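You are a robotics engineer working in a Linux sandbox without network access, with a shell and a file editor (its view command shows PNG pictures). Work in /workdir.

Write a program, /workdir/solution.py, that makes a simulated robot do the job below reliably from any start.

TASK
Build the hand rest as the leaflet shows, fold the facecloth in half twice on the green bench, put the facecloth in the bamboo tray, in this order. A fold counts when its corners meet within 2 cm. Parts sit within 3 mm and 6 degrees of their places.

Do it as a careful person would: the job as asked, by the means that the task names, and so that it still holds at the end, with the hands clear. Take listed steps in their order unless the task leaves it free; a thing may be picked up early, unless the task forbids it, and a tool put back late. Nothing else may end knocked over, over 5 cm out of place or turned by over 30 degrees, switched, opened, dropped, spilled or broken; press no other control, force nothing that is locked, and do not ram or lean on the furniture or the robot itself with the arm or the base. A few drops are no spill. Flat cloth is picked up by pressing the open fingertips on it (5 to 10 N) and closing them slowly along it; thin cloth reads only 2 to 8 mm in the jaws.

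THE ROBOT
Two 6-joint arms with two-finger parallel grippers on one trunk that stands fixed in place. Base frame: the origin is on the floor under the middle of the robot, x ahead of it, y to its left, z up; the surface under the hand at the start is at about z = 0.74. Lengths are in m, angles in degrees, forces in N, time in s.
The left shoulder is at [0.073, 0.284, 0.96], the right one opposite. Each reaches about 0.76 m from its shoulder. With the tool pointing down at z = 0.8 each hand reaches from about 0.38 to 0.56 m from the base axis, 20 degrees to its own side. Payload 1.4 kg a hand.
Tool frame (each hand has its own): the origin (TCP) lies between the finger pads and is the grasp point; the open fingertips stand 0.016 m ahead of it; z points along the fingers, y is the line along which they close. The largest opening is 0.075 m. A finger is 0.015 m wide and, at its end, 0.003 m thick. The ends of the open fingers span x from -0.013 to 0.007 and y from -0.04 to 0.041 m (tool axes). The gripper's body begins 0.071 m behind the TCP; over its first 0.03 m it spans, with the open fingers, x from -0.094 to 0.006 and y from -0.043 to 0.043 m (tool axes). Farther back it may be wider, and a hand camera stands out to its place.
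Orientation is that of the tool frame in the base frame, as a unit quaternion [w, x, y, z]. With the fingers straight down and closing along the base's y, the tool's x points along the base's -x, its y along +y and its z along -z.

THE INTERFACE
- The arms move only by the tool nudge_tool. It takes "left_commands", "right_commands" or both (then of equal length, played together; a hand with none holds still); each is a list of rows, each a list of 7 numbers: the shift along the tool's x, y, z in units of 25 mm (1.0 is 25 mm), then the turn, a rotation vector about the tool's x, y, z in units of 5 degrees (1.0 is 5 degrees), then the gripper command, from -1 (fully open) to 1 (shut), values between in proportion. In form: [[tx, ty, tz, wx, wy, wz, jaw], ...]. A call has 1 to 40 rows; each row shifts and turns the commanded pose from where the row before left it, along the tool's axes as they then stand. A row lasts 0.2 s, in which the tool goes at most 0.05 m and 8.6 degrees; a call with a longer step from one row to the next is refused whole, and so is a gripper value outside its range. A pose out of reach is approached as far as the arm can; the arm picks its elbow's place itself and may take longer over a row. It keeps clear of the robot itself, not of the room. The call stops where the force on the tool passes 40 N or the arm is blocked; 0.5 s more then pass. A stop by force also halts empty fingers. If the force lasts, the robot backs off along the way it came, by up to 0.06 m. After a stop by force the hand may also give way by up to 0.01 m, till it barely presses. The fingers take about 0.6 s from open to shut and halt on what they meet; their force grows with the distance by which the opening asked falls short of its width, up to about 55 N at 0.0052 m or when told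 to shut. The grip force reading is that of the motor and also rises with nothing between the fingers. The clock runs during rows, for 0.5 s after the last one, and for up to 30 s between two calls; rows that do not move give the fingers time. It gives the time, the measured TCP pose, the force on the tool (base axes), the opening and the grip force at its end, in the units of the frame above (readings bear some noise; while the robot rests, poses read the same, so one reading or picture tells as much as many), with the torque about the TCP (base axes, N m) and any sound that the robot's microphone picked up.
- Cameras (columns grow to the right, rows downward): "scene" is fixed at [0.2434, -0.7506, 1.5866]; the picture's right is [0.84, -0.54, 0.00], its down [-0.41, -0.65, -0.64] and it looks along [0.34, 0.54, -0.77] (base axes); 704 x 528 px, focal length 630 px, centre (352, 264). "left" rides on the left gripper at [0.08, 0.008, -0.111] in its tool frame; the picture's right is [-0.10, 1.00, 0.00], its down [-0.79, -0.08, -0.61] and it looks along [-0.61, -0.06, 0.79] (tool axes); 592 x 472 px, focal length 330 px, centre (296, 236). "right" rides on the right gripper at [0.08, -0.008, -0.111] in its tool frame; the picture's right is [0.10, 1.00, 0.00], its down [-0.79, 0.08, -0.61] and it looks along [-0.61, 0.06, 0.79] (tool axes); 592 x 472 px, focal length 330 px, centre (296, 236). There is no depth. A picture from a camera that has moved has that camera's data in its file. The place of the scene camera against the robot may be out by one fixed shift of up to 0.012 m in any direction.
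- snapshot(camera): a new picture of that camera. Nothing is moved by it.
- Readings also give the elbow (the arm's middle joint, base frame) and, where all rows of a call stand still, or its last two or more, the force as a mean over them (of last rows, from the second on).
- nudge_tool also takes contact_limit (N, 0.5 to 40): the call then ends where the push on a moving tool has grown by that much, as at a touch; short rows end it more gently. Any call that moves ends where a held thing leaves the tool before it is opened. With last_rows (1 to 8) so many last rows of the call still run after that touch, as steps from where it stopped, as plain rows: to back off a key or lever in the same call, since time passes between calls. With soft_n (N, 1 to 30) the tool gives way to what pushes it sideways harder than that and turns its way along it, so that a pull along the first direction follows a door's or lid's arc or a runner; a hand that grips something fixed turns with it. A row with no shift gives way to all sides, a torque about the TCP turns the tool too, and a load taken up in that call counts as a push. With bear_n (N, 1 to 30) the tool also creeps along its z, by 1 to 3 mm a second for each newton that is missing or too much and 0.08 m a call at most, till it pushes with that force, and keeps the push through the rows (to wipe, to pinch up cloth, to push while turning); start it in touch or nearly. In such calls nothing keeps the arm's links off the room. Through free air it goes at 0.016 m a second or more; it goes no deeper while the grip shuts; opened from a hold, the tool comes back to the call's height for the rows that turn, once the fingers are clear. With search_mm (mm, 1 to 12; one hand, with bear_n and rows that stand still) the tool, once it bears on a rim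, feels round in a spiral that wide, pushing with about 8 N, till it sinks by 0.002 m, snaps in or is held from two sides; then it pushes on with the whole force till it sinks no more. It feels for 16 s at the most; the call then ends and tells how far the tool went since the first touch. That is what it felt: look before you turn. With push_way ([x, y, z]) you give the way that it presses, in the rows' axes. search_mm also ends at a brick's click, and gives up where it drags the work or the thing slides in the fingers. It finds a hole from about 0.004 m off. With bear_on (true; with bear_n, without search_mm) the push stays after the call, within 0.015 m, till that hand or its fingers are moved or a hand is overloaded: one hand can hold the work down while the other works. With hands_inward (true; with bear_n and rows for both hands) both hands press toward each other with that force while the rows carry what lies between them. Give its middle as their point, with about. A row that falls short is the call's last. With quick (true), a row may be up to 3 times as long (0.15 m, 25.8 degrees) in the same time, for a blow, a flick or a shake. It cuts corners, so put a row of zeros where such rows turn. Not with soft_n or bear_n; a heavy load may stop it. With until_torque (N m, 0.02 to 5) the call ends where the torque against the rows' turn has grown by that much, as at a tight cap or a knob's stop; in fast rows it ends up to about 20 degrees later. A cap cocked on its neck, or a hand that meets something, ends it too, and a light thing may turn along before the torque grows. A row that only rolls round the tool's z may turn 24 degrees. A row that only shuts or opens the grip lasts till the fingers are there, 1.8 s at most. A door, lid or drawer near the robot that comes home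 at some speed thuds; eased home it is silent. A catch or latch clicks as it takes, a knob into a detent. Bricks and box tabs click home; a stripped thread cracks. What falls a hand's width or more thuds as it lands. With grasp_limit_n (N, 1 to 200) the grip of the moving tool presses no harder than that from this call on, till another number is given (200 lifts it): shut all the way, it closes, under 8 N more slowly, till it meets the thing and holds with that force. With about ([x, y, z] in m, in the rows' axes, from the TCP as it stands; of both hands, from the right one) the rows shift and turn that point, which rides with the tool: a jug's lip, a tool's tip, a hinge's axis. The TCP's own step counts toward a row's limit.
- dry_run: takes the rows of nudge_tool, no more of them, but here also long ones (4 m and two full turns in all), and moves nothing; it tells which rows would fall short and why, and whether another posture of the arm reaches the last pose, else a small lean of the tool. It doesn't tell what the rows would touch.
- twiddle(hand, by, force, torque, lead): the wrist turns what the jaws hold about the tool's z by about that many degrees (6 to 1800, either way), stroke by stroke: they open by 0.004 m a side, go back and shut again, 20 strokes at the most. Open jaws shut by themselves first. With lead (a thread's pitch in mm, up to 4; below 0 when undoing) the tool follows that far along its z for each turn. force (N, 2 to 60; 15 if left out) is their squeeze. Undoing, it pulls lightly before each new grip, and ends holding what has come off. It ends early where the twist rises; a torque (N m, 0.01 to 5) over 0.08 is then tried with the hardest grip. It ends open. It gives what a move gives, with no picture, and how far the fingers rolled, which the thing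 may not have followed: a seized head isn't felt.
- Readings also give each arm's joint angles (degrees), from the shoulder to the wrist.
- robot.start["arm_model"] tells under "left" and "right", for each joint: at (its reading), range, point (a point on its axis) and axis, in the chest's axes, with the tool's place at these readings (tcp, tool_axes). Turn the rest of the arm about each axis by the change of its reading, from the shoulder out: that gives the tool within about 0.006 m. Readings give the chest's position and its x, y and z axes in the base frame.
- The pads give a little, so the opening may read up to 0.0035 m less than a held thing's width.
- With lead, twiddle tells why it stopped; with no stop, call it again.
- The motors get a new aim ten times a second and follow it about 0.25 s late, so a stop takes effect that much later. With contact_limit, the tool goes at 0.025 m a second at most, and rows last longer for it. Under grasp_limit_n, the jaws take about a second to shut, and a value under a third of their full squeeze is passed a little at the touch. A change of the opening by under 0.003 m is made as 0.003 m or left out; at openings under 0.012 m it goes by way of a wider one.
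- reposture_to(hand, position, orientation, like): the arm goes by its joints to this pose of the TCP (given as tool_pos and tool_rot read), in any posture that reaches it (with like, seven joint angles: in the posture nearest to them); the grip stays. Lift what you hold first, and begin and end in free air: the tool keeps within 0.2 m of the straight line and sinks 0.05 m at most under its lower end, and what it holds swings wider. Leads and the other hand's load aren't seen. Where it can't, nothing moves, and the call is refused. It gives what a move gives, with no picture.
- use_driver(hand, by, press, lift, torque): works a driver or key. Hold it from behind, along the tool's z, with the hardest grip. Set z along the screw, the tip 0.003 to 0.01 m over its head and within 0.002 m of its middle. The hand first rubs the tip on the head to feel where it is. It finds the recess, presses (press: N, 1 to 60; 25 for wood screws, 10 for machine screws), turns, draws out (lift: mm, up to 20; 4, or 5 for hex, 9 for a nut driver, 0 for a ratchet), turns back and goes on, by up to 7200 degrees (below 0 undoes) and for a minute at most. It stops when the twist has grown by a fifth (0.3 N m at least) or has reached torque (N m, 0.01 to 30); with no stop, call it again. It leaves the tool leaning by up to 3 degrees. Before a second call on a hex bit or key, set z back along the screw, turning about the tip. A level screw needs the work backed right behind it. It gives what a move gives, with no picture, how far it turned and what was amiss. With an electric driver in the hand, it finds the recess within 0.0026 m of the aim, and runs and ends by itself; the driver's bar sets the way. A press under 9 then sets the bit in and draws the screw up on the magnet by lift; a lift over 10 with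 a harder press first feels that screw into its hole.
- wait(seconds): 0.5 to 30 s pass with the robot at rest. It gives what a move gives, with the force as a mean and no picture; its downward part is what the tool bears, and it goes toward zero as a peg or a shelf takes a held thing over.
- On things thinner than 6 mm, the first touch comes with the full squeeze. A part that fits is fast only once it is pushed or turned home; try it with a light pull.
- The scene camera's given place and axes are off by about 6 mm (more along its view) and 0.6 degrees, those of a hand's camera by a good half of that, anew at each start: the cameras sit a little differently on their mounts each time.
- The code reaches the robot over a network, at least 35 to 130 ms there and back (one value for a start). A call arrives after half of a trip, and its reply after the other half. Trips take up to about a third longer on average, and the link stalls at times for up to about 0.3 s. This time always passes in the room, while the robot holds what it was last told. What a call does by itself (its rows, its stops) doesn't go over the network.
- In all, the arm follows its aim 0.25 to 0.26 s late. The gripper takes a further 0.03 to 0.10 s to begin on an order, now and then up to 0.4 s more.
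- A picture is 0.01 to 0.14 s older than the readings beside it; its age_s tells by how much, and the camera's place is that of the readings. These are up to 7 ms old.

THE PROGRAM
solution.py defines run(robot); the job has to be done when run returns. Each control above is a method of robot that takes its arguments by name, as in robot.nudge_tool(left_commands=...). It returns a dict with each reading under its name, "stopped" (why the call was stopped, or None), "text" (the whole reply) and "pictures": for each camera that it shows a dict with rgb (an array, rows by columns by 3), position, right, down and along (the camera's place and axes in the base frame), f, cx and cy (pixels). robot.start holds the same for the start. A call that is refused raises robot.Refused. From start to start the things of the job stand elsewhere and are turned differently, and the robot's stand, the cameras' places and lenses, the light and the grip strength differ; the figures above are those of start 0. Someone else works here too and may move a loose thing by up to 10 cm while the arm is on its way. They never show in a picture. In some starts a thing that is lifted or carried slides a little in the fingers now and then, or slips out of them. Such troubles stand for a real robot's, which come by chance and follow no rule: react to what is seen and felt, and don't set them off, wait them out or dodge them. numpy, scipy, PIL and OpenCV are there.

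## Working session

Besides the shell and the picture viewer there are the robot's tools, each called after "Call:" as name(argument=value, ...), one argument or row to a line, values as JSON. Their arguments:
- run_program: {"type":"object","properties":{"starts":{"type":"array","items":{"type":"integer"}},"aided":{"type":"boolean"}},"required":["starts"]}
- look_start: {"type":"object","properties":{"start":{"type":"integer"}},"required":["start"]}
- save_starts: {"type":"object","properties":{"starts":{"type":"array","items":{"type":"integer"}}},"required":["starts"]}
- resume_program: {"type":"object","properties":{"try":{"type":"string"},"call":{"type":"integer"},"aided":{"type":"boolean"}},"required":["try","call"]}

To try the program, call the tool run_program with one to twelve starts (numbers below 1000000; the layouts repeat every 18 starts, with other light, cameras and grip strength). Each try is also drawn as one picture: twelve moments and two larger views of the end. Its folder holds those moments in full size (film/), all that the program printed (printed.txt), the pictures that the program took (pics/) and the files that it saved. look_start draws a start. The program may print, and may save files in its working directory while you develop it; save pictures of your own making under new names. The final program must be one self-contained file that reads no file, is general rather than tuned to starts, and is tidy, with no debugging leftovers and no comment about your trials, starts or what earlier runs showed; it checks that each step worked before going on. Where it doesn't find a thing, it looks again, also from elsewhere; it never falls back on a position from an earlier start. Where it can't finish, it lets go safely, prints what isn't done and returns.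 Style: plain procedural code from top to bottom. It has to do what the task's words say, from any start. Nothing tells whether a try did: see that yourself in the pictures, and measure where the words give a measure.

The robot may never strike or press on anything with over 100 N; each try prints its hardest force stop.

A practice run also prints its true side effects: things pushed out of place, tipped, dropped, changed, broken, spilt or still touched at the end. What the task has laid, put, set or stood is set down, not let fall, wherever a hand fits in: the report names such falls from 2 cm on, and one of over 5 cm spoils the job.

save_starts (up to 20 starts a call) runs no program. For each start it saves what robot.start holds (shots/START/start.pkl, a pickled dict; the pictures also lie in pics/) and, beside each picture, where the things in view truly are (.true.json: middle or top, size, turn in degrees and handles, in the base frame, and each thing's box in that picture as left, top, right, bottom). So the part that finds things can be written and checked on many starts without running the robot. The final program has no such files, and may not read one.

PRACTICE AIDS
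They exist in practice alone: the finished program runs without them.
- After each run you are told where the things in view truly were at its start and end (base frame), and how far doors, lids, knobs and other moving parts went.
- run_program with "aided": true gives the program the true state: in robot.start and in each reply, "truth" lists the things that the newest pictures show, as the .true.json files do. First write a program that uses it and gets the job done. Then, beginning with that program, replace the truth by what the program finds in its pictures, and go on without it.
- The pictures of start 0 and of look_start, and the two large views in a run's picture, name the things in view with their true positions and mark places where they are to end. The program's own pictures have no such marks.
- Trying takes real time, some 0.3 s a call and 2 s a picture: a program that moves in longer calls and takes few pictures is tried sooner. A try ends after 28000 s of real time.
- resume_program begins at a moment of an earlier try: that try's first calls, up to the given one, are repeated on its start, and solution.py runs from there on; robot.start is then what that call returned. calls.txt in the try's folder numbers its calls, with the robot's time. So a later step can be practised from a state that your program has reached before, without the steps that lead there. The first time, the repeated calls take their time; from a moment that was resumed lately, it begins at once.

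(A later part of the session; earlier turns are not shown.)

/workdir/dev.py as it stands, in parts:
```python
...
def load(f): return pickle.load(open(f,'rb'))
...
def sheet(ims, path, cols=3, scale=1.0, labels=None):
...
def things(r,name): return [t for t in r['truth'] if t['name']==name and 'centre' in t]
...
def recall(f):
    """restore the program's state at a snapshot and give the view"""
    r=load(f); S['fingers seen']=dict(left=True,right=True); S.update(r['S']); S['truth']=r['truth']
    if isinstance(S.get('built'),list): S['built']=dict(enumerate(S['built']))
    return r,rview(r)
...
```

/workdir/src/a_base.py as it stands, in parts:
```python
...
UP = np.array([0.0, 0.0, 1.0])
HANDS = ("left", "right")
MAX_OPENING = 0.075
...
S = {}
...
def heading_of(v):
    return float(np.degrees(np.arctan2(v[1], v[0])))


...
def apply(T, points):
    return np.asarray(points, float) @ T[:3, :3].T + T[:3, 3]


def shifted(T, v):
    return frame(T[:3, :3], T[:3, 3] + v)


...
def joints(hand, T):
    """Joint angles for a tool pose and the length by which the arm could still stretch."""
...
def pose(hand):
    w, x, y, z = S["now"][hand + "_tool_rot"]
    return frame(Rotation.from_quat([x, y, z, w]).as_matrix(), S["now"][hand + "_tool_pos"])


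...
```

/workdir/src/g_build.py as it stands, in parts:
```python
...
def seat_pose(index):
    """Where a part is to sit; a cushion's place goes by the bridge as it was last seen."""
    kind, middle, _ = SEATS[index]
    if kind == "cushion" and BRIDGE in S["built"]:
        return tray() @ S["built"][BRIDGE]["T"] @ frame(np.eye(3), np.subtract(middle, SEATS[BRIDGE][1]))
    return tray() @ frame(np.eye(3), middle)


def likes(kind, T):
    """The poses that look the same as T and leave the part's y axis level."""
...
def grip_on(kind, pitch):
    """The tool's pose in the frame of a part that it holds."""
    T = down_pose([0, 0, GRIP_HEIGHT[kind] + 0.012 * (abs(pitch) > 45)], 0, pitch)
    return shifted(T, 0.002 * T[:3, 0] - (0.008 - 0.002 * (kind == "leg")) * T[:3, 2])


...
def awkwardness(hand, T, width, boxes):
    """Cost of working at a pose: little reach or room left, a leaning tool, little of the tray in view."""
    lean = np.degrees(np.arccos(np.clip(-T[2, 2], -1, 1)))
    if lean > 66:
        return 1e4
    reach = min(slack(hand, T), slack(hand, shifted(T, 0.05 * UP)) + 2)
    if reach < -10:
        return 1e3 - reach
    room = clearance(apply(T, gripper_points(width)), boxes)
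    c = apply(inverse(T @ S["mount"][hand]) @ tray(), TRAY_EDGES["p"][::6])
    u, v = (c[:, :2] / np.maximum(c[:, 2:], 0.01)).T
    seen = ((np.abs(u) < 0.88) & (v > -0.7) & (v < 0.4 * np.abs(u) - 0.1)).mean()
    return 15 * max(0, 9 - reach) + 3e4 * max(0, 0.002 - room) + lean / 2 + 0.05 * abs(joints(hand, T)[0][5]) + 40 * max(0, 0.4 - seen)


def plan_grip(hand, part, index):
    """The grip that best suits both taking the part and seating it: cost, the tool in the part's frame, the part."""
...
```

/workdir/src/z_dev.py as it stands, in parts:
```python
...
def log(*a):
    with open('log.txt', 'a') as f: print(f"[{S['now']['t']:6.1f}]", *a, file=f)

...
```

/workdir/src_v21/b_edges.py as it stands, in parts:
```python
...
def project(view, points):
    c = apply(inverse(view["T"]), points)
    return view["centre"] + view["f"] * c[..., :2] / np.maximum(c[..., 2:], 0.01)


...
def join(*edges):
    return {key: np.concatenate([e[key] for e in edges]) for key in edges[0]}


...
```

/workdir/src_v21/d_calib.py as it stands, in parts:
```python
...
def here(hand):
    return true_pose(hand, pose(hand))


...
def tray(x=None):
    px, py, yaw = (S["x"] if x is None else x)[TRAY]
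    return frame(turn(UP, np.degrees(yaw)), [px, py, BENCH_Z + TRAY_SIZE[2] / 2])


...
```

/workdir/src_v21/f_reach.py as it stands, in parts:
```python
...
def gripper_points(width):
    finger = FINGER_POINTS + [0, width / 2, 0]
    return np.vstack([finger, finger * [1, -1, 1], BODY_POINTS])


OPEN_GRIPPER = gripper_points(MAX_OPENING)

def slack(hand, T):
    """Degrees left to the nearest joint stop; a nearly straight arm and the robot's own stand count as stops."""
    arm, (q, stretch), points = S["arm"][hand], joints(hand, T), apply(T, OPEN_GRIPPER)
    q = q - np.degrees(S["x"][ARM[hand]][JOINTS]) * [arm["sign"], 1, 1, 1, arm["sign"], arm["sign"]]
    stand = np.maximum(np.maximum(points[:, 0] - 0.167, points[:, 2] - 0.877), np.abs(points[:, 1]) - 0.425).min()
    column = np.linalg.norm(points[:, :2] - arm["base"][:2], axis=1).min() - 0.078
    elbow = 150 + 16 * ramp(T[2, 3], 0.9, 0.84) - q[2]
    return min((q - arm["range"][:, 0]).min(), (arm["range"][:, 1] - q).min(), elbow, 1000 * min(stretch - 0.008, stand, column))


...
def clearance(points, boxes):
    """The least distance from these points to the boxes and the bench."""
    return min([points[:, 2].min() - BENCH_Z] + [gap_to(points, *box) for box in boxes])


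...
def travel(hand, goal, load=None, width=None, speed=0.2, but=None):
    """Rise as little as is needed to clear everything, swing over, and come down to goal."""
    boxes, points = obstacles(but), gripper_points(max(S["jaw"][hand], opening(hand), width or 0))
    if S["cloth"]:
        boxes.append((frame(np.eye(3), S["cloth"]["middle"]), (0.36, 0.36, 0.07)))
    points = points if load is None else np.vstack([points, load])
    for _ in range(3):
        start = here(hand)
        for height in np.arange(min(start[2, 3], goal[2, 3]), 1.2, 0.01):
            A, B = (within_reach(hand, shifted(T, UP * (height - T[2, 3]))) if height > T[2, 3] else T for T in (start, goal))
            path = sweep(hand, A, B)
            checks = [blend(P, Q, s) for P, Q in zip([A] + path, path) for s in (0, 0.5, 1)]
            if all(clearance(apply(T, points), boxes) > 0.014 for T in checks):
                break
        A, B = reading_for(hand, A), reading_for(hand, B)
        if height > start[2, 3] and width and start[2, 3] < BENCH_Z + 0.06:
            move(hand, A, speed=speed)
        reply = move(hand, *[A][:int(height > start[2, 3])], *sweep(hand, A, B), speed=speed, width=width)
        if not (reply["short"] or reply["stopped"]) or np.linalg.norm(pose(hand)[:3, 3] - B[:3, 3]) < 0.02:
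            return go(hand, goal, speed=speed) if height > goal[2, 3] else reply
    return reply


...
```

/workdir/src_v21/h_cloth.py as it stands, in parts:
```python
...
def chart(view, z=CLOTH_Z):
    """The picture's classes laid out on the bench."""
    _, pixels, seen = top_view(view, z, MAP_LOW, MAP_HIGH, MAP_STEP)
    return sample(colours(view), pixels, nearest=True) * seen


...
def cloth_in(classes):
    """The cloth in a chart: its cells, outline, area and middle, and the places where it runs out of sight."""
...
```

```bash
cd /workdir && cat src/a_base.py
```

```text
import cv2
import numpy as np
from scipy import ndimage
from scipy.optimize import least_squares
from scipy.spatial.transform import Rotation
from scipy.stats import theilslopes

UP = np.array([0.0, 0.0, 1.0])
HANDS = ("left", "right")
MAX_OPENING = 0.075
TIP = 0.016
S = {}


class Unfinished(Exception):
    """A step that could not be brought about."""


# ---------------------------------------------------------------- geometry

def unit(v):
    v = np.asarray(v, float)
    return v / max(np.linalg.norm(v), 1e-12)


def wrap(angle, period=360.0):
    return (angle + period / 2) % period - period / 2


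def way(heading):
    return np.array([np.cos(np.radians(heading)), np.sin(np.radians(heading)), 0.0])


def heading_of(v):
    return float(np.degrees(np.arctan2(v[1], v[0])))


def turn(axis, degrees):
    return Rotation.from_rotvec(unit(axis) * np.radians(degrees)).as_matrix()


def ramp(value, zero, one):
    return np.clip((value - zero) / (one - zero), 0, 1)


def rotvec(R):
    return Rotation.from_matrix(R).as_rotvec()


def frame(R, p):
    T = np.eye(4)
    T[:3, :3] = R
    T[:3, 3] = p
    return T


def inverse(T):
    return frame(T[:3, :3].T, -T[:3, :3].T @ T[:3, 3])


def apply(T, points):
    return np.asarray(points, float) @ T[:3, :3].T + T[:3, 3]


def shifted(T, v):
    return frame(T[:3, :3], T[:3, 3] + v)


def nudge(x):
    """The pose for a shift and a rotation vector."""
    return frame(Rotation.from_rotvec(x[3:]).as_matrix(), x[:3])


def offset(A, B):
    """The shift and rotation vector, in A's axes, that lead to B."""
    D = inverse(A) @ B
    return np.concatenate([D[:3, 3], rotvec(D[:3, :3])])


def spread(*sizes):
    """Covariance of a pose from its three shifts (m) and three turns (degrees)."""
    return np.diag((np.concatenate([sizes[:3], np.radians(sizes[3:])]) + 1e-7) ** 2)


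def blend(A, B, s):
    R = A[:3, :3] @ Rotation.from_rotvec(s * rotvec(A[:3, :3].T @ B[:3, :3])).as_matrix()
    return frame(R, (1 - s) * A[:3, 3] + s * B[:3, 3])


def down_pose(p, heading, pitch=0.0, roll=0.0):
    """Fingers down, camera looking along heading; pitch swings the tips that way, roll to its left."""
    ahead, left = way(heading), way(heading + 90)
    R = np.column_stack([-ahead, left, -UP])
    return frame(turn(ahead, roll) @ turn(left, -pitch) @ R, p)


# ---------------------------------------------------------------- arm model

def read_arm_model(start):
    chest = frame(np.array(start["chest axes"]).T, start["chest position"])
    S["arm"] = {}
    for hand in HANDS:
        model = start["arm_model"][hand]
        P, A, at = apply(chest, model["point"]), np.array(model["axis"]), model["at"]
        wrist = P[5] + A[5] * np.dot(P[6] - P[5], A[5])
        upper, fore = P[3] - P[1], P[4] - P[3]
        bend = np.degrees(np.arccos(np.dot(unit(upper), unit(fore))))
        S["arm"][hand] = dict(
            base=np.array([P[0][0], P[0][1], P[1][2]]), offset=np.linalg.norm((P[1] - P[0])[:2]),
            links=[np.linalg.norm(v) for v in (upper, fore, wrist - P[4])],
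            wrist=np.array(model["tool_axes"]) @ (wrist - apply(chest, model["tcp"])),
            kink=at[3] - bend, range=np.array(model["range"])[[0, 1, 3, 4, 5, 6]], sign=A[0][2])


def joints(hand, T):
    """Joint angles for a tool pose and the length by which the arm could still stretch."""
    arm = S["arm"][hand]
    l1, l2, l3 = arm["links"]
    z = T[:3, 2]
    w = apply(T, arm["wrist"]) - arm["base"]
    azimuth = heading_of(w)
    out, side = way(azimuth), way(azimuth + 90)
    slope = np.arctan2(z @ out, z[2]) % (2 * np.pi)
    r = w @ out - arm["offset"] - l3 * np.sin(slope)
    h = w[2] - l3 * np.cos(slope)
    d = np.hypot(r, h)
    bend = np.arccos(np.clip((d * d - l1 * l1 - l2 * l2) / (2 * l1 * l2), -1, 1))
    q2 = np.degrees(np.arctan2(r, h) - np.arctan2(l2 * np.sin(bend), l1 + l2 * np.cos(bend)))
    q3 = np.degrees(bend) + arm["kink"]
    q5 = 90 - np.degrees(np.arcsin(np.clip(z @ side, -1, 1))) * arm["sign"]
    y0 = unit(side - z * (z @ side))
    q6 = np.degrees(np.arctan2(np.cross(y0, T[:3, 1]) @ z, y0 @ T[:3, 1])) * arm["sign"]
    return np.array([azimuth * arm["sign"], q2, q3, np.degrees(slope) - q2 - q3, q5, q6]), l1 + l2 - d


def tool_at(hand, q):
    """The tool pose for these joint angles."""
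    arm = S["arm"][hand]
    out, side = way(q[0] * arm["sign"]), way(q[0] * arm["sign"] + 90)
    slopes = np.radians([q[1], q[1] + q[2] - arm["kink"], q[1] + q[2] + q[3]])
    links = np.outer(np.sin(slopes), out) + np.outer(np.cos(slopes), UP)
    swing = np.radians(90 - q[4]) * arm["sign"]
    z = np.cos(swing) * links[2] + np.sin(swing) * side
    y = turn(z, q[5] * arm["sign"]) @ unit(side - z * (z @ side))
    R = np.column_stack([np.cross(y, z), y, z])
    return frame(R, arm["base"] + arm["offset"] * out + arm["links"] @ links - R @ arm["wrist"])


def joint_axes(hand, T):
    """A point on each joint's axis and its direction, with the tool at T."""
    arm = S["arm"][hand]
    l1, l2, l3 = arm["links"]
    q = joints(hand, T)[0]
    out, side = way(q[0] * arm["sign"]), way(q[0] * arm["sign"] + 90)
    link = lambda angle: np.sin(np.radians(angle)) * out + np.cos(np.radians(angle)) * UP
    shoulder, wrist = arm["base"] + arm["offset"] * out, apply(T, arm["wrist"])
    last = link(q[1] + q[2] + q[3])
    points = [arm["base"], shoulder, shoulder + l1 * link(q[1]), wrist - l3 * last, wrist, wrist]
    return np.array(points), np.array([UP, side, side, side, np.cross(side, last), T[:3, 2]])


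def bent(hand, T, angles):
    """The tool's pose once the joints have turned on by these angles (radians)."""
    points, axes = joint_axes(hand, T)
    for point, R in zip(points[::-1], Rotation.from_rotvec(axes * angles[:, None]).as_matrix()[::-1]):
        T = frame(R, point - R @ point) @ T
    return T


# ---------------------------------------------------------------- moving

def take(reply):
    S["now"] = reply
    return reply


def pose(hand):
    w, x, y, z = S["now"][hand + "_tool_rot"]
    return frame(Rotation.from_quat([x, y, z, w]).as_matrix(), S["now"][hand + "_tool_pos"])


def opening(hand):
    return S["now"][hand + "_opening"]


def jaw_value(width):
    return float(np.clip(1 - 2 * width / MAX_OPENING, -1, 1))


def row(A, B, width):
    D = inverse(A) @ B
    return [*map(float, D[:3, 3] / 0.025), *map(float, np.degrees(rotvec(D[:3, :3])) / 5), jaw_value(width)]


def play(paths, widths=None, **options):
    """Run each hand through its list of commanded poses, one a row."""
    rows = {}
    for hand, path in paths.items():
        asked = np.broadcast_to((widths or {}).get(hand, S["jaw"][hand]), len(path))
        rows[hand] = [row(A, B, w) for A, B, w in zip([S["aim"][hand]] + list(path), path, asked)]
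        S["jaw"][hand] = float(asked[-1])
    count = len(next(iter(rows.values())))
    for i in range(0, count, 40):
        reply = take(S["robot"].nudge_tool(**{h + "_commands": r[i:i + 40] for h, r in rows.items()}, **options))
        reply["short"] = "out of reach" in reply["text"]
        if reply["stopped"] or reply["short"]:
            log_cut(reply)  #dev
            break
    for hand, path in paths.items():
        S["aim"][hand] = pose(hand) if reply["stopped"] or reply["short"] or options.get("bear_n") else path[-1]
    return reply


def route(legs, speed, spin=30.0):
    """For each hand, poses along straight legs through its goals, in step with each other and eased at both ends."""
    knots = {hand: [S["aim"][hand]] + list(goals) for hand, goals in legs.items()}
    times = np.max([[max(np.linalg.norm(B[:3, 3] - A[:3, 3]) / speed, np.degrees(np.linalg.norm(offset(A, B)[3:])) / spin, 1e-6)
                     for A, B in zip(poses, poses[1:])] for poses in knots.values()], axis=0)
    ends = np.concatenate([[0], np.cumsum(times)])
    n = int(np.ceil(ends[-1] / 0.2)) + 2
    steps = np.minimum(np.minimum(np.arange(n) + 1, n - np.arange(n)), 2.0) ** 1.3
    stages = np.interp(np.cumsum(steps) / steps.sum() * ends[-1], ends, np.arange(len(ends)) - 1e-9)
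    return {hand: [blend(poses[int(s)], poses[int(s) + 1], s % 1) for s in stages] for hand, poses in knots.items()}


def sweep(hand, A, B):
    """Poses from A to B with the joints turning evenly."""
    a, b = joints(hand, A)[0], joints(hand, B)[0]
    return [tool_at(hand, a + s * (b - a)) for s in np.linspace(0, 1, int(np.abs(b - a).max() / 8) + 3)[1:-1]] + [B]


def move(hand, *goals, speed=0.18, width=None, **options):
    return play(route({hand: goals}, speed), None if width is None else {hand: width}, **options)


def set_jaws(hand, width, rows=1, **options):
    widths = np.linspace(S["jaw"][hand], width, rows + 1)[1:]
    return play({hand: [S["aim"][hand]] * rows}, {hand: widths}, **options)


def begin(robot):
    S.clear()
    S["robot"] = robot
    take(robot.start)
    read_arm_model(robot.start)
    S["aim"] = {hand: pose(hand) for hand in HANDS}
    S["jaw"] = {hand: MAX_OPENING for hand in HANDS}
```

```bash
cd /workdir && cat src/c_things.py && cat > exp/k56.py <<'E'
exec(open('/workdir/dev.py').read())
f=[f for f in sorted(glob.glob('/workdir/runs/036_start65/snap_*')) if 'tray_view' in f][-1]
r,v=recall(f)
print(tray()[:3,3],heading_of(tray()[:3,0]),S['arm']['right']['base'],S['arm']['right']['range'].tolist())
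for idx in (3,4):
  print(seat_pose(idx)[:3,3])
  for hand in HANDS:
    for gi,G in enumerate(likes('cushion',seat_pose(idx))):
      out=[]
      for pitch in range(-55,56,10):
        T=G@grip_on('cushion',pitch)
        out.append('%d:%.0f'%(pitch,min(slack(hand,T),slack(hand,shifted(T,0.05*UP))+2)))
      print(idx,hand,round(heading_of(G[:3,0])),' '.join(out))
T=likes('cushion',seat_pose(3))[0]@grip_on('cushion',0)
for G in likes('cushion',seat_pose(3)):
  for pitch in (-25,0,15,35):
    T=G@grip_on('cushion',pitch); pts=apply(T,OPEN_GRIPPER)
    print(pitch,joints('right',T)[0].round(), np.maximum(np.maximum(pts[:, 0] - 0.167, pts[:, 2] - 0.877), np.abs(pts[:, 1]) - 0.425).min().round(3),(np.linalg.norm(pts[:, :2] - S['arm']['right']["base"][:2], axis=1).min() - 0.078).round(3))
E
python3 exp/k56.py
```

```text
# ---------------------------------------------------------------- the kit (each frame in the middle of its part)

BENCH_Z = 0.74
TRAY_SIZE = (0.235, 0.286, 0.022)
WELL_SIZE, WELL_MIDDLE, WELL_FLOOR = (0.219, 0.209), (0.0, -0.031), -0.004
HOLES, HOLE_WIDTH = ((-0.0697, 0.1105), (0.0697, 0.1105)), 0.0243
POCKETS, POCKET_SIZE = ((-0.0507, 0.0), (0.0507, 0.0)), (0.0813, 0.0396)
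SIZE = dict(leg=(0.0228, 0.0228, 0.070), bridge=(0.198, 0.0495, 0.019), cushion=(0.080, 0.038, 0.024))

TRAY_EDGES = join(
    edge(ring(TRAY_SIZE[:2], 0.0115, 0.0099)), edge(ring((0.234, 0.2855), 0.0115, -0.011), facing=1),
    edge(ring(WELL_SIZE, 0.006, 0.0098, WELL_MIDDLE), bright=1),
    *[edge(ring((HOLE_WIDTH, HOLE_WIDTH), HOLE_WIDTH / 2, 0.0095, hole), bright=1) for hole in HOLES])
TOP_EDGES = dict(bridge=join(*[edge(ring(POCKET_SIZE, 0.0, 0.008, pocket, 0.003), bright=1) for pocket in POCKETS]),
                 cushion=edge(ring(SIZE["cushion"][:2], 0.003, -0.007, step=0.003), facing=1, bright=-1))


def body(size, layers):
    """Points on a convex part, from its layers: height, inset and corner radius."""
    angles = [way(a) for a in np.arange(0, 360, 10) + 5]
    return np.array([np.sign(d) * [size[0] / 2 - inset - r, size[1] / 2 - inset - r, 0] + r * d + z * UP
                     for z, inset, r in layers for d in angles])


SURFACE = dict(
    leg=body(SIZE["leg"], [(s * z, inset, 0.0114 - inset) for s in (-1, 1) for z, inset in ((0.035, 0.0015), (0.0335, 0))]),
    bridge=body(SIZE["bridge"], [(-0.0095, 0, 0.005), (0.0088, 0, 0.005), (0.0095, 0.0007, 0.0043)]),
    cushion=body(SIZE["cushion"], [(-0.0115, 0.0002, 0.003), (-0.007, 0, 0.003), (0.006, 0.0006, 0.006),
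                                   (0.009, 0.0015, 0.005), (0.011, 0.004, 0.003), (0.0117, 0.007, 0.0)]))


def edges_of(kind, squeeze=1.0):
    """The edges of a part as a function of the eye's place; squeeze: the share of its width left in a grip."""
    scale = np.array([1.0, squeeze, 1.0])

    def edges(eye):
        outline = silhouette(SURFACE[kind] * scale, eye, 0.002 if kind == "leg" else 0.003)
        if kind in TOP_EDGES and eye[2] > 0.02:
            return join(outline, dict(TOP_EDGES[kind], p=TOP_EDGES[kind]["p"] * scale))
        return outline
    return edges


# The places in the order of the leaflet: the part, its middle in the tray's frame and how deep it sinks in.
SEATS = [("leg", (*HOLES[0], 0.031), 0.015), ("leg", (*HOLES[1], 0.031), 0.015), ("bridge", (0.0, HOLES[0][1], 0.065), 0.0105),
         ("cushion", (POCKETS[0][0], HOLES[0][1], 0.081), 0.0055), ("cushion", (POCKETS[1][0], HOLES[0][1], 0.081), 0.0055)]
TRAY_BOXES = [((0, 0.108, 0), (0.235, 0.070, 0.022)), ((0, -0.139, 0), (0.235, 0.008, 0.022)), ((0, 0, -0.0075), (0.235, 0.286, 0.007)),
              ((-0.1135, 0, 0), (0.008, 0.286, 0.022)), ((0.1135, 0, 0), (0.008, 0.286, 0.022))]
REST_BOX = ((0.0, HOLES[0][1], 0.041), (*SIZE["bridge"][:2], 0.104))
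[ 0.3168 -0.2561  0.751 ] 67.9350355838435 [ 0.0601 -0.3     0.96  ] [[-148.0, 173.0], [-88.0, 118.0], [2.0, 175.0], [-88.0, 88.0], [2.0, 178.0], [-118.0, 118.0]]
[ 0.1954 -0.2615  0.832 ]
3 left 68 -55:-29 -45:-25 -35:-23 -25:-22 -15:-22 -5:-25 5:-59 15:-94 25:-127 35:-158 45:-187 55:-215
3 left -112 -55:-250 -45:-230 -35:-208 -25:-183 -15:-154 -5:-124 5:-91 15:-57 25:-22 35:-11 45:-9 55:-10
3 right 68 -55:-13 -45:-13 -35:-13 -25:-13 -15:-14 -5:-16 5:-17 15:-18 25:-19 35:-22 45:-39 55:-40
3 right -112 -55:-59 -45:-50 -35:-31 -25:-25 -15:-22 -5:-22 5:-22 15:-19 25:-22 35:-30 45:-38 55:-44
[ 0.2334 -0.1676  0.832 ]
4 left 68 -55:-18 -45:-14 -35:-12 -25:-12 -15:-13 -5:-15 5:-18 15:-21 25:-47 35:-76 45:-103 55:-129
4 left -112 -55:-161 -45:-142 -35:-121 -25:-98 -15:-72 -5:-44 5:-15 15:16 25:22 35:26 45:29 55:29
4 right 68 -55:-7 -45:3 -35:10 -25:18 -15:16 -5:13 5:9 15:7 25:3 35:-10 45:-16 55:-23
4 right -112 -55:-38 -45:-34 -35:-29 -25:-8 -15:-15 -5:-21 5:-27 15:-32 25:-37 35:-41 45:-45 55:-49
-25 [ 39.  11. 136.  55. 102. -27.] -0.013 0.016
0 [ 27. -14. 149.  45.  90. -41.] -0.016 0.008
15 [ 14. -28. 156.  43.  78. -53.] -0.018 -0.004
35 [-11. -34. 162.  45.  56. -77.] -0.022 -0.02
-25 [-35. -22. 163.  44.  66.  76.] -0.025 -0.022
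0 [ -0. -29. 158.  52.  90. 112.] -0.017 -0.022
15 [ 17. -19. 151.  57. 102. 130.] -0.014 -0.019
35 [ 32.   1. 141.  67. 110. 149.] -0.011 0.001
```

```bash
cd /workdir && python3 - <<'E'
p='src/f_reach.py'; s=open(p).read()
s=s.replace('''def slack(hand, T):''','''def slack(hand, T, width=MAX_OPENING):''').replace('''joints(hand, T), apply(T, OPEN_GRIPPER)
''','''joints(hand, T), apply(T, gripper_points(width))
''')
open(p,'w').write(s)
p='src/g_build.py'; s=open(p).read()
s=s.replace('''reach = min(slack(hand, T), slack(hand, shifted(T, 0.05 * UP)) + 2)
    if reach < -10:''','''reach = min(slack(hand, T, width), slack(hand, shifted(T, 0.05 * UP), width) + 2)
    if reach < -18:''')
open(p,'w').write(s)
E
cat >> exp/k56.py <<'E'
for p in S['loose']: print(plan_grip('right',p,3)[:1], np.degrees(np.arccos(min(1,-plan_grip('right',p,3)[1][2,2]))))
E
python3 exp/k56.py | tail -2; grep -h "cut short" runs/03[456]_*/log.txt | cut -c10-150 | sort | uniq -c | sort -rn | head; grep -v "TRUTH" runs/036_start66/log.txt | grep "=====\|sits\|high\|FAILED\|cut\|seize\|pull\|STEER" | cut -c1-200 | head -50
```

```text
35 [ 32.   1. 141.  67. 110. 149.] -0.011 0.001
(np.float64(231.2006307815447),) 20.000000000000068
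     10   cut short: stopped in row 5 (right hand): it sank and bears again, or is held from two sides; the com
      8   cut short: ['joint 4 at its end (1 is at the shoulder']
      2   cut short: stopped in row 5 (right hand): the held thing left the tool; the commanded pose is now the
      2   cut short: stopped in row 3 (right hand): the force on the tool passed its limit at 40 N (the reading
      2   cut short: ['the arm is stretched; short by 0.006 m and 0.0 degrees']
      2   cut short: ['the arm is stretched; short by 0.004 m and 0.0 degrees']
      1   cut short: stopped in row 7 (right hand): the held thing left the tool; the commanded pose is now the
      1   cut short: stopped in row 6 (right hand): the held thing left the tool; the commanded pose is now the
      1   cut short: stopped in row 6 (left hand): the held thing left the tool; the commanded pose is now the 
      1   cut short: stopped in row 4 (right hand): the force on the tool passed its limit at 40 N (the reading
[  12.0] ===== 0 leg right 8 [ -49.8 -114.9   30.7] lean 0.0
[  40.4]   high -1.4 [-0.5  0.4 -1.4  0.1  0.2 -0.1]
[  50.4]   sits 0 0.95 72 0.95 [-0.1  0.6 -1.3  0.5  0.3 -0.2] off 0.5 [([-69.1, 112.2, 31.0], 89, 0), ([39.0, -115.7, 31.0], 0, 0)]
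[  50.4] ===== 1 leg right 34 [  41.3 -113.9   30.9] lean 25.0
[  76.2]   high -1.2 [ 0.  -0.4 -1.2  0.  -0.2  0.2]
[  84.8]   sits 0 0.97 71 0.96 [-0.2  0.4 -1.2  0.4  0.2  0. ] off 0.6 [([-69.1, 112.2, 31.0], 89, 0), ([69.9, 110.8, 31.0], -16, 0)]
[  84.8]   sits 1 0.97 72 1.0 [ 0.4  0.8 -1.5  0.4 -0.  -0.2] off 0.6 [([-69.1, 112.2, 31.0], 89, 0), ([69.9, 110.8, 31.0], -16, 0)]
[  84.8] ===== 2 bridge right 28 [ 0.1 25.1  5.4] lean 10.0
[ 103.1]   high -0.1 [ 0.   1.8 -0.1 -0.1 -0.4 -0. ]
[ 111.5]   sits 2 0.94 302 1.0 [-0.  -0.3  0.2 -0.7 -0.4 -0.3] off 0.2 [([0.9, 111.0, 65.0], -1, 0)]
[ 111.5] ===== 3 cushion right 14 [-56.  -51.6   7.7] lean 5.0
[ 133.7]   high -0.6 [ 0.1  0.6 -0.6  0.  -0.5 -0. ]
[ 141.9]   sits 3 0.9 83 0.97 [ 0.2 -0.7 -0.8  0.2 -0.5  0.2] off 1.3 [([-50.1, 111.9, 81.0], -1, 0), ([56.1, -52.0, 8.0], 2, 0)]
[ 141.9] ===== 4 cushion right 35 [ 56.2 -51.7   7.9] lean 25.0
[ 166.8]   high -0.2 [ 3.1  0.4 -0.2  0.2 -0.5  0. ]
[ 174.9]   sits 3 0.96 84 0.96 [ 0.6  0.9 -1.1 -3.9 -0.6 -0.4] off 0.9 [([-50.0, 112.9, 81.0], -1, 0), ([51.0, 112.1, 81.0], -1, 0)]
[ 174.9]   sits 4 0.85 72 0.98 [ 1.2  0.6 -1.6 -1.1  0.2  0.6] off 1.0 [([-50.0, 112.9, 81.0], -1, 0), ([51.0, 112.1, 81.0], -1, 0)]
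[ 188.4] pull [-231, -214, 6, 80, 18, 580, -219, -124] [0.52 0.14] [0.38 0.07]
[ 202.7]   pulled left -5.5 [15.5  1.   4.8] [-0.2, 2.2, 5.4]
[ 216.9] pull [-122, -112, -2, 9, 3, 281, -132, -107] [0.41 0.2 ] [0.35 0.27]
[ 229.9]   pulled left -8.2 [ 14.6 -10.2  -3.7] [3.2, -2.1, 5.5]
[ 237.8] pull [-134, -124, -4, 10, -8, 288, -45, -16] [0.39 0.08] [0.32 0.02]
[ 249.6]   pulled left -6.1 [6.8 1.7 0.7] [1.1, 0.4, 1.4]
[ 267.5]   seize left 23 [0. 0.]
[ 285.1]   seize right 13 [5.  7.5]
[ 300.4]   STEERED right [18. 18.] [-0.  1.  0.]
[ 306.1]   STEERED right [3. 3.] [-0.  1.  0.]
[ 307.7]   STEERED right [3. 0.] [-0.  1.  0.]
[ 334.8]   seize left 5 [ 0.  -2.5]
[ 354.5]   seize right 2 [-2.5  0. ]
[ 370.4]   STEERED right [39. 39.] [0. 0. 1.]
[ 376.1]   STEERED right [6. 6.] [0. 0. 1.]
[ 404.6]   seize left 6 [ 0.  -2.5]
[ 422.9]   seize right 1 [-7.5  2.5]
[ 439.6]   STEERED right [39. 39.] [-0.  1.  0.]
[ 445.4]   STEERED right [6. 6.] [-0.  1.  0.]
[ 475.6]   seize left 3 [0.  2.5]
[ 493.9]   seize right 6 [-10.  10.]
[ 524.3]   cut short: ['the arm is stretched; short by 0.004 m and 0.0 degrees']
[ 553.4]   seize right 41 [-5.  5.]
[ 570.5]   seize left 37 [0. 0.]
[ 597.3]   cut short: ['the arm is stretched; short by 0.005 m and 0.0 degrees']
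[ 613.4] FAILED the folds did not come out right
[ 621.0]   cut short: ['joint 4 at its end (1 is at the shoulder']
```

```bash
cd /workdir && cat > exp/k57.py <<'E'
exec(open('/workdir/dev.py').read())
fs=sorted(glob.glob(f'/workdir/runs/{sys.argv[1]}/snap_*'))
last=None; ims=[]; labels=[]; prev=None
for f in fs:
    r=load(f)
    if r['now']['t']<176 or r['cam']!='scene': continue
    b=things(r,'walnut bridge')
    if not b: continue
    c=np.array(b[0]['centre'])
    if last is None or np.linalg.norm(c-last)>0.002:
        print(r['now']['t'],f[-25:],c,b[0]['yaw'],things(r,'bamboo tray')[0]['centre'],things(r,'bamboo tray')[0]['yaw'])
        if prev is not None: ims+= [prev['pic']['rgb'],r['pic']['rgb']]; labels+=[prev['now']['t'],r['now']['t']]
    last=c; prev=r
sheet(ims[:4],'/workdir/pics/a.png',2,0.8,labels)
E
rm -f pics/a.png; python3 exp/k57.py 036_start66
```

```text
184.4 snap_033_scene_survey.pkl [ 0.533 -0.175  0.816] 0.0 [0.535, -0.287, 0.751] 1.0Traceback (most recent call last):
  File "/workdir/exp/k57.py", line 11, in <module>
    print(r['now']['t'],f[-25:],c,b[0]['yaw'],things(r,'bamboo tray')[0]['centre'],things(r,'bamboo tray')[0]['yaw'])
                                              ~~~~~~~~~~~~~~~~~~~~~~~^^^
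IndexError: list index out of range
```

```bash
cd /workdir && sed -i "s/,things(r,'bamboo tray')\[0\]\['centre'\],things(r,'bamboo tray')\[0\]\['yaw'\])/,[(t['centre'],t['yaw']) for t in things(r,'bamboo tray')])/" exp/k57.py; rm -f pics/a.png; python3 exp/k57.py 036_start66
```

```text
184.4 snap_033_scene_survey.pkl [ 0.533 -0.175  0.816] 0.0 [([0.535, -0.287, 0.751], 1.0)]
613.4 snap_089_scene_folded.pkl [ 0.535 -0.235  0.778] -2.0 []
```

```bash
cd /workdir && cat > exp/k57.py <<'E'
exec(open('/workdir/dev.py').read())
fs=sorted(glob.glob(f'/workdir/runs/{sys.argv[1]}/snap_*scene*'))
ims=[];labels=[]
for f in fs:
    r=load(f)
    if r['now']['t']<float(sys.argv[2]): continue
    print(r['now']['t'],f[-20:],[t['centre'] for t in things(r,'walnut bridge')],r['now']['right_tool_pos'])
    ims.append(r['pic']['rgb'][60:460,150:650]); labels.append(f[-20:])
sheet(ims[:6],'/workdir/pics/a.png',3,0.75,labels)
E
rm -f pics/a.png; python3 exp/k57.py 036_start66 540; grep -v "  tray" runs/036_start66/log.txt | awk -F'[][]' '$2+0>530' | cut -c1-170
```

```text
582.2 79_scene_pinched.pkl [[0.533, -0.175, 0.816]] [0.394, 0.0692, 0.7656]
587.7 p_080_scene_laid.pkl [[0.533, -0.175, 0.816]] [0.4875, 0.0702, 0.8398]
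597.3 p_085_scene_over.pkl [[0.533, -0.175, 0.816]] [0.5978, 0.1443, 0.8057]
599.2 087_scene_opened.pkl [[0.533, -0.175, 0.816]] [0.6074, 0.1365, 0.7784]
613.4 089_scene_folded.pkl [[0.535, -0.235, 0.778]] [0.2128, -0.4557, 1.021]
622.4 ap_090_scene_end.pkl [[0.535, -0.235, 0.778]] [0.2157, -0.471, 0.9818]
[ 538.9]   survey left (0.0402, 0, array([0.5304, 0.1077]))
[ 538.9] TRUTH folded open 0.46 top 0.783 [[656, 44, 744], [365, 41, 745], [373, 81, 763], [658, 71, 781]] sides [291, 45, 286, 46] 
[ 538.9] BOX [132.5 322.5] 0.94
[ 538.9] TRUTH state open 0.46 top 0.783 [[656, 44, 744], [365, 41, 745], [373, 81, 763], [658, 71, 781]] sides [291, 45, 286, 46] 
[ 553.4]   seize right 41 [-5.  5.]
[ 558.3]   touched right [0.5 1.  4. ] 5.0
[ 562.7]   shut right [19.1 10.9  6.7] [-2.7, -1.8, 6.6] 0.0068
[ 570.5]   seize left 37 [0. 0.]
[ 576.3]   touched left [ 2.6 -0.6 -1.9] 9.6
[ 580.3]   shut left [24.3 -7.2 -0.9] [-2.7, 0.0, 4.0] 0.006
[ 582.2] TRUTH pinched open 0.41 top 0.781 [[649, 46, 744], [390, 61, 754], [389, 92, 772], [651, 74, 779]] sides [260, 36, 263, 45] 
[ 582.2]   drag 0.12 0.207 [ 5.  69.4  0. ] [36, 41]
[ 582.2]   room 3 15
[ 582.2]   room 3 15
[ 582.2]   room 3 15
[ 582.2]   room 3 16
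[ 582.2]   room 3 16
[ 587.7] TRUTH laid open 0.24 top 0.857 [[578, 28, 744], [479, 63, 830], [482, 94, 847], [578, 45, 782]] sides [136, 35, 126, 42] 
[ 587.7]   far None 0.0036 0.0065
[ 589.6]   far [-10.   20.8   0. ] 0.0036 0.0065
[ 591.4]   far [ 5.  42.5  0. ] 0.0036 0.0065
[ 593.5]   far None 0.0036 0.0065
[ 597.3]   cut short: ['the arm is stretched; short by 0.005 m and 0.0 degrees']
[ 597.3]   miss [([-6.0, -15.6, -38.4], 0.0063), ([-5.5, -3.3, 3.7], 0.0036)]
[ 597.3] TRUTH over open 0.25 top 0.789 [[602, 46, 744], [586, 134, 766], [582, 161, 789], [620, 68, 760]] sides [92, 36, 105, 33] 
[ 599.2] TRUTH opened open 0.26 top 0.795 [[607, 44, 744], [585, 132, 782], [624, 172, 795], [626, 64, 763]] sides [98, 57, 113, 33] 
[ 613.4]   survey left (0.0255, 0, array([0.6196, 0.1445]))
[ 613.4] TRUTH folded open 0.29 top 0.779 [[619, 41, 744], [663, 116, 778], [690, 151, 747], [636, 61, 766]] sides [93, 54, 107, 34] 
[ 613.4] BOX [176.3 203.4] 0.71
[ 613.4] FAILED the folds did not come out right
[ 621.0]   cut short: ['joint 4 at its end (1 is at the shoulder']
[ 622.4] TRUTH end open 0.29 top 0.779 [[619, 41, 744], [663, 116, 778], [690, 151, 747], [636, 61, 766]] sides [93, 54, 107, 34] 
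```

```bash
cd /workdir && cat exp/c1.py; python3 exp/c1.py 036 66 597 613 right | cut -c1-220
```

```text
# calls between two times: c1.py run start t0 t1 hand
exec(open('/workdir/dev.py').read())
d=f'/workdir/runs/{sys.argv[1]}_start{sys.argv[2]}'; t0,t1=map(float,sys.argv[3:5]); h=sys.argv[5]
for c in calls(d):
    r=c['reply']
    if t0<=r['t']<=t1:
        S['now']=r; T=pose(h); n=len(c['kw'].get(h+'_commands') or [])
        A=c['aim'][h]
        for row_ in c['kw'].get(h+'_commands') or []: A=A@nudge(np.array(row_[:6])*([0.025]*3+[np.radians(5)]*3))
        print('%.1f'%r['t'],n,'tip',mm(tips(T)).round(),'aim-pose',mm(tips(A)-tips(T)).round(),'F',r[h+'_contact_force'],'op',r[h+'_opening'],'q',np.round(r[h+'_joint angles']).astype(int).tolist(),(str(r['stopped'])[:70] if r['stopped'] else ''), 'SHORT' if 'out of reach' in r['text'] else '')
597.3 4 tip [600. 158. 798.] aim-pose [ 25. -27. -35.] F [-1.1, 0.0, 6.8] op 0.0063 q [33, 89, 0, 14, 25, 51, -50]  SHORT
599.2 5 tip [611. 151. 772.] aim-pose [12. 10. 34.] F [2.7, 4.0, 3.7] op 0.0401 q [32, 80, 0, 46, -8, 50, -49]  
601.8 8 tip [628. 142. 794.] aim-pose [11. 19. 80.] F [-6.8, -2.8, 1.7] op 0.0401 q [31, 80, 0, 42, -4, 50, -50]  
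603.4 5 tip [634. 147. 838.] aim-pose [ 4. 15. 81.] F [-2.3, -2.2, 0.2] op 0.0401 q [31, 78, 0, 35, 5, 50, -50]  
610.0 30 tip [ 210. -457. 1006.] aim-pose [  9. -12. -45.] F [2.4, -0.8, 1.5] op 0.075 q [-39, 1, 0, 96, 87, 100, 6]  
```

```bash
cd /workdir && for s in 57 62 68 70; do echo "--- $s"; grep -v "  tray\|room\|survey" runs/036_start$s/log.txt | awk '/TRUTH folded/{n++} n>=2' | cut -c1-170 | head -9; done
```

```text
--- 57
[ 569.2] TRUTH folded open 0.3 top 0.787 [[561, -2, 748], [597, -1, 743], [578, 19, 764], [552, -5, 743]] sides [36, 35, 41, 11] 
[ 569.2] BOX [158.2 174.2] 0.95
[ 581.4]   seize right 55 [-2.7 14.4]
[ 587.1]   touched right [0.4 0.6 3.7] 4.1
[ 591.6]   shut right [-1.  21.5  0.6] [-0.2, -1.4, 4.2] 0.0027
[ 595.1] TRUTH opened open 0.29 top 0.778 [[559, 7, 744], [598, 13, 743], [577, 35, 748], [553, 0, 743]] sides [39, 31, 43, 9] 
[ 598.4]   seize right 69 [ 4.8 24.4]
[ 598.4]   replanned 118
[ 605.4]   touched right [0.8 0.3 3.5] 5.2
--- 62
[ 549.8] TRUTH folded open 0.3 top 0.775 [[526, 147, 748], [573, 160, 743], [547, 147, 759], [518, 125, 753]] sides [49, 33, 37, 24] 
[ 549.8] BOX [160.  175.1] 0.9
[ 562.2]   seize right 113 [-3.8 37.1]
[ 562.2]   replanned 407
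[ 562.2]   seize right 377 None
[ 572.9] TRUTH stowed open 0.3 top 0.775 [[526, 147, 748], [573, 160, 743], [547, 147, 759], [518, 125, 753]] sides [49, 33, 37, 24] 
[ 572.9] OUT [368.6]
[ 572.9] BOX [158.3 174.9] 0.92
[ 585.4]   seize right 107 [-0.2 39. ]
--- 68
[ 506.4] TRUTH folded open 0.3 top 0.769 [[627, 48, 743], [613, 49, 751], [586, 26, 745], [596, 35, 750]] sides [16, 36, 14, 34] 
[ 506.4] BOX [156.3 174.2] 0.94
[ 519.0]   seize right 55 [-3.2 18. ]
[ 527.2]   touched right [2.5 2.6 3.9] 3.0
[ 532.0]   shut right [-2.7 15.4 -2. ] [0.3, -1.9, 7.6] 0.0067
[ 535.7] TRUTH opened open 0.3 top 0.766 [[629, 50, 743], [619, 42, 752], [588, 23, 747], [600, 30, 748]] sides [16, 37, 14, 36] 
[ 539.0]   seize right 55 [ 9.3 23. ]
[ 539.0]   replanned 207
[ 549.5] TRUTH stowed open 0.3 top 0.767 [[631, 50, 743], [622, 43, 755], [589, 23, 746], [601, 31, 749]] sides [17, 40, 15, 36] 
--- 70
[ 647.9] TRUTH folded open 0.23 top 0.788 [[595, 22, 748], [552, 17, 788], [542, 14, 769], [587, 18, 744]] sides [59, 22, 52, 10] 
[ 647.9] BOX [147.5 167.5] 0.93
[ 662.1]   seize right 42 None
[ 672.9] TRUTH stowed open 0.23 top 0.788 [[595, 22, 748], [552, 17, 788], [542, 14, 769], [587, 18, 744]] sides [59, 22, 52, 10] 
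[ 672.9] OUT [396.]
[ 672.9] BOX [145. 165.] 0.93
[ 686.9]   seize right 42 None
[ 697.7] TRUTH stowed open 0.23 top 0.788 [[595, 22, 748], [552, 17, 788], [542, 14, 769], [587, 18, 744]] sides [59, 22, 52, 10] 
[ 697.7] OUT [396.]
```

```bash
cd /workdir && cat > exp/k58.py <<'E'
# state after fold 1 and after fold 2, in the strip's axes
import re,glob,sys,numpy as np
for d in sorted(sum([glob.glob(f'/workdir/runs/{r}_start*') for r in sys.argv[1].split(',')],[])):
    try: L=open(d+'/log.txt').read().splitlines()
    except: continue
    T=[(l.split()[l.split().index('TRUTH')+1],float(re.search(r'open ([\d.]+)',l).group(1)),np.array(eval(re.search(r'\[\[.*?\]\]',l).group(0)),float)) for l in L if 'TRUTH' in l and 'open None' not in l]
    F=[t for t in T if t[0] in('folded','stowed')]
    for k in range(len(F)-1):
        a,b=F[k],F[k+1]
        if 0.44<a[1]<0.62 and b[1]<0.4 and b[0]=='folded':
            C=a[2]; o=np.argsort(-C[:,0]); o=np.r_[o[:2][np.argsort(C[o[:2],2])],o[2:][np.argsort(C[o[2:],2])]]
            if (o[0]-o[2])%2==0: o[[0,1]]=o[[1,0]]
            u=(C[o[0]]-C[o[2]])[:2]; u/=np.linalg.norm(u); R=np.array([u,[-u[1],u[0]]])
            f=lambda E,i,j:'%3d,%3d'%tuple(R@(E[o[i]]-E[o[j]])[:2])
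            E=b[2]
            sd=lambda E:max(np.linalg.norm((E-np.roll(E,1,0))[:,:2],axis=1)); al=lambda E:np.linalg.norm(E[:,None,:2]-E[:,:2],axis=2).max()
            st=[t for t in F[k+2:] if t[0]=='stowed'][-1:]
            print(d.split('/')[-1].replace('_start',' ').ljust(8),'fold1 F',f(C,1,0),'N',f(C,3,2),'| fold2 d',f(E,1,0),'inner-Ftop',f(E,3,1),'outer-Flow',f(E,2,0),'inner-outer',f(E,3,2),'sides %d all %d'%(sd(E),al(E)),*['| stowed %d %d'%(sd(t[2]),al(t[2])) for t in st])
E
python3 exp/k58.py 030,031,032,033,034,035,036
```

```text
031 0    fold1 F  -8, -7 N   4, 18 | fold2 d  -7, -6 inner-Ftop -12, 34 outer-Flow -23,  2 inner-outer   2, 26 sides 36 all 36 | stowed 190 190
031 13   fold1 F  -1,-12 N  -8,-18 | fold2 d  -3, -7 inner-Ftop -15, -1 outer-Flow  -4,  7 inner-outer -13,-16 sides 21 all 21 | stowed 46 46
031 3    fold1 F  -3, -2 N  15, 10 | fold2 d   0, -2 inner-Ftop -21, 11 outer-Flow -25, -2 inner-outer   3, 10 sides 25 all 25 | stowed 30 30
031 5    fold1 F  10,  3 N  15,  3 | fold2 d   8,  4 inner-Ftop  -5, 17 outer-Flow -10, 11 inner-outer  13,  9 sides 17 all 22 | stowed 17 22
031 7    fold1 F   7,  2 N  16,  0 | fold2 d   6,  3 inner-Ftop   7, 17 outer-Flow  -4, 12 inner-outer  18,  7 sides 19 all 24 | stowed 12 15
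031 8    fold1 F   6,  5 N   3, 18 | fold2 d   5,  6 inner-Ftop   3, 34 outer-Flow  -8, 22 inner-outer  16, 19 sides 35 all 42 | stowed 135 153
031 9    fold1 F   2,  6 N  10, 11 | fold2 d   2,  6 inner-Ftop  -4, 10 outer-Flow -18,  4 inner-outer  16, 12 sides 20 all 21 | stowed 16 18
034 0    fold1 F   3,  0 N   6,  5 | fold2 d  -2, -1 inner-Ftop  -2, 10 outer-Flow -25, -5 inner-outer  21, 14 sides 26 all 26 | stowed 28 28
034 12   fold1 F  -7, -1 N -11,  6 | fold2 d  -7, -3 inner-Ftop -25,-32 outer-Flow  -4,-19 inner-outer -27,-16 sides 41 all 48 | stowed 228 228
034 19   fold1 F   5,  0 N   4,  0 | fold2 d   2,  0 inner-Ftop  18,  7 outer-Flow  -4, -4 inner-outer  25, 11 sides 28 all 28 | stowed 23 23
034 22   fold1 F   1, -3 N   2, -5 | fold2 d   0, -3 inner-Ftop -22,-17 outer-Flow -31,-22 inner-outer   9,  2 sides 38 all 38 | stowed 188 191
034 23   fold1 F   1,-23 N  -3,  2 | fold2 d   0,-26 inner-Ftop -40, 17 outer-Flow -61,-11 inner-outer  20,  3 sides 62 all 63 | stowed 62 63
034 3    fold1 F   2,  1 N   5,  0 | fold2 d   1,  1 inner-Ftop   3, -7 outer-Flow -12,-14 inner-outer  17,  9 sides 19 all 21 | stowed 19 21
034 33   fold1 F   0, -2 N  11, -5 | fold2 d   0, -2 inner-Ftop -40,-48 outer-Flow -58,-48 inner-outer  19, -1 sides 76 all 76 | stowed 81 81
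034 8    fold1 F   7,  4 N  11,  4 | fold2 d   5,  2 inner-Ftop   3,  5 outer-Flow -11,-14 inner-outer  21, 21 sides 30 all 30 | stowed 28 28
035 36   fold1 F   0, -2 N   6,  6 | fold2 d  31,-33 inner-Ftop   0, 44 outer-Flow  42,  5 inner-outer -12,  5 sides 46 all 46 | stowed 107 107
035 37   fold1 F  -3, -5 N   3, 15 | fold2 d  37,-15 inner-Ftop  26, -6 outer-Flow  67,-38 inner-outer  -3, 17 sides 77 all 77
035 39   fold1 F  -4,-23 N   1,-12 | fold2 d  46,-42 inner-Ftop -44, 50 outer-Flow  18, 13 inner-outer -15, -5 sides 67 all 67
035 40   fold1 F   0,  0 N   7, 10 | fold2 d  28,-13 inner-Ftop  -8, 19 outer-Flow  17,-11 inner-outer   3, 16 sides 32 all 32 | stowed 129 129
035 41   fold1 F  -1,  0 N   6, 19 | fold2 d  28, 21 inner-Ftop  -4,-10 outer-Flow  18,-10 inner-outer   5, 21 sides 35 all 35 | stowed 142 142
035 48   fold1 F   1,-21 N   8,-15 | fold2 d  30,-13 inner-Ftop -43,-23 outer-Flow -28,-29 inner-outer  15, -8 sides 49 all 60
035 50   fold1 F  -1, -1 N  -2,  6 | fold2 d  48,-38 inner-Ftop -47, 65 outer-Flow   8,  6 inner-outer  -7, 20 sides 80 all 80 | stowed 163 163
036 54   fold1 F  10, 50 N  13,  7 | fold2 d  14,-18 inner-Ftop  80,-21 outer-Flow  82, -5 inner-outer  12,-34 sides 83 all 103
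036 56   fold1 F  10,  1 N  13,-11 | fold2 d  11,  0 inner-Ftop 117,  8 outer-Flow 107, 15 inner-outer  20, -6 sides 117 all 128
036 57   fold1 F  12,  3 N  12,-13 | fold2 d   9,  2 inner-Ftop  35, -1 outer-Flow  27, 22 inner-outer  17,-21 sides 36 all 45 | stowed 42 48
036 58   fold1 F  12,  2 N  12, -2 | fold2 d  10,  2 inner-Ftop 122, 18 outer-Flow 112, 19 inner-outer  20,  1 sides 123 all 134
036 59   fold1 F   6, -3 N  17,-26 | fold2 d   5, -3 inner-Ftop -25, -6 outer-Flow -36, 23 inner-outer  16,-33 sides 43 all 50
036 60   fold1 F   8,  3 N  16, -4 | fold2 d   8,  4 inner-Ftop  -1,-17 outer-Flow -12, -8 inner-outer  19, -5 sides 20 all 24 | stowed 188 188
036 62   fold1 F  15, 19 N  18,-16 | fold2 d   8, 21 inner-Ftop  47, 11 outer-Flow  29, 20 inner-outer  26, 12 sides 48 all 65 | stowed 48 65
036 66   fold1 F   2, 26 N   8, 39 | fold2 d  17, 19 inner-Ftop  54, 89 outer-Flow  44, 74 inner-outer  27, 34 sides 104 all 130
036 68   fold1 F  13,  7 N  20,-17 | fold2 d  11,  7 inner-Ftop  32,  8 outer-Flow  29, 19 inner-outer  13, -2 sides 35 all 46 | stowed 39 53
036 70   fold1 F  10,  2 N   9, -4 | fold2 d   8,  3 inner-Ftop -43, -3 outer-Flow -45, -1 inner-outer  10,  2 sides 45 all 53 | stowed 45 53
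```

```bash
cd /workdir && python3 - <<'E'
p='src/f_reach.py'; s=open(p).read()
s=s.replace('''        start = here(hand)
        for height''','''        start, sag = here(hand), max((S["aim"][hand] - pose(hand))[2, 3], 0)
        for height''').replace('''clearance(apply(T, points), boxes) > 0.014 for''','''clearance(apply(T, points), boxes) > 0.014 + sag for''')
open(p,'w').write(s)
E
cat > exp/k59.py <<'E'
exec(open('/workdir/dev.py').read())
ims=[];labels=[]
for s in sys.argv[2].split(','):
    fs=sorted(glob.glob(f'/workdir/runs/{sys.argv[1]}_start{s}/snap_*'))
    for i,f in enumerate(fs):
        if 'scene_folded' in f:
            r,v=recall(fs[i-1]); cl=cloth_in(chart(v)); c=project(v,cl['middle'][None])[0]
            x,y=np.clip(c-[110,110],0,[592-220,472-220]).astype(int)
            ims.append(cv2.resize(v['rgb'][y:y+220,x:x+220],None,fx=1.6,fy=1.6,interpolation=cv2.INTER_CUBIC)); labels.append(s)
sheet(ims,'/workdir/pics/a.png',4,1,labels)
E
rm -f pics/a.png; python3 exp/k59.py 036 57,60,68,62
```

```text
(no output)
```

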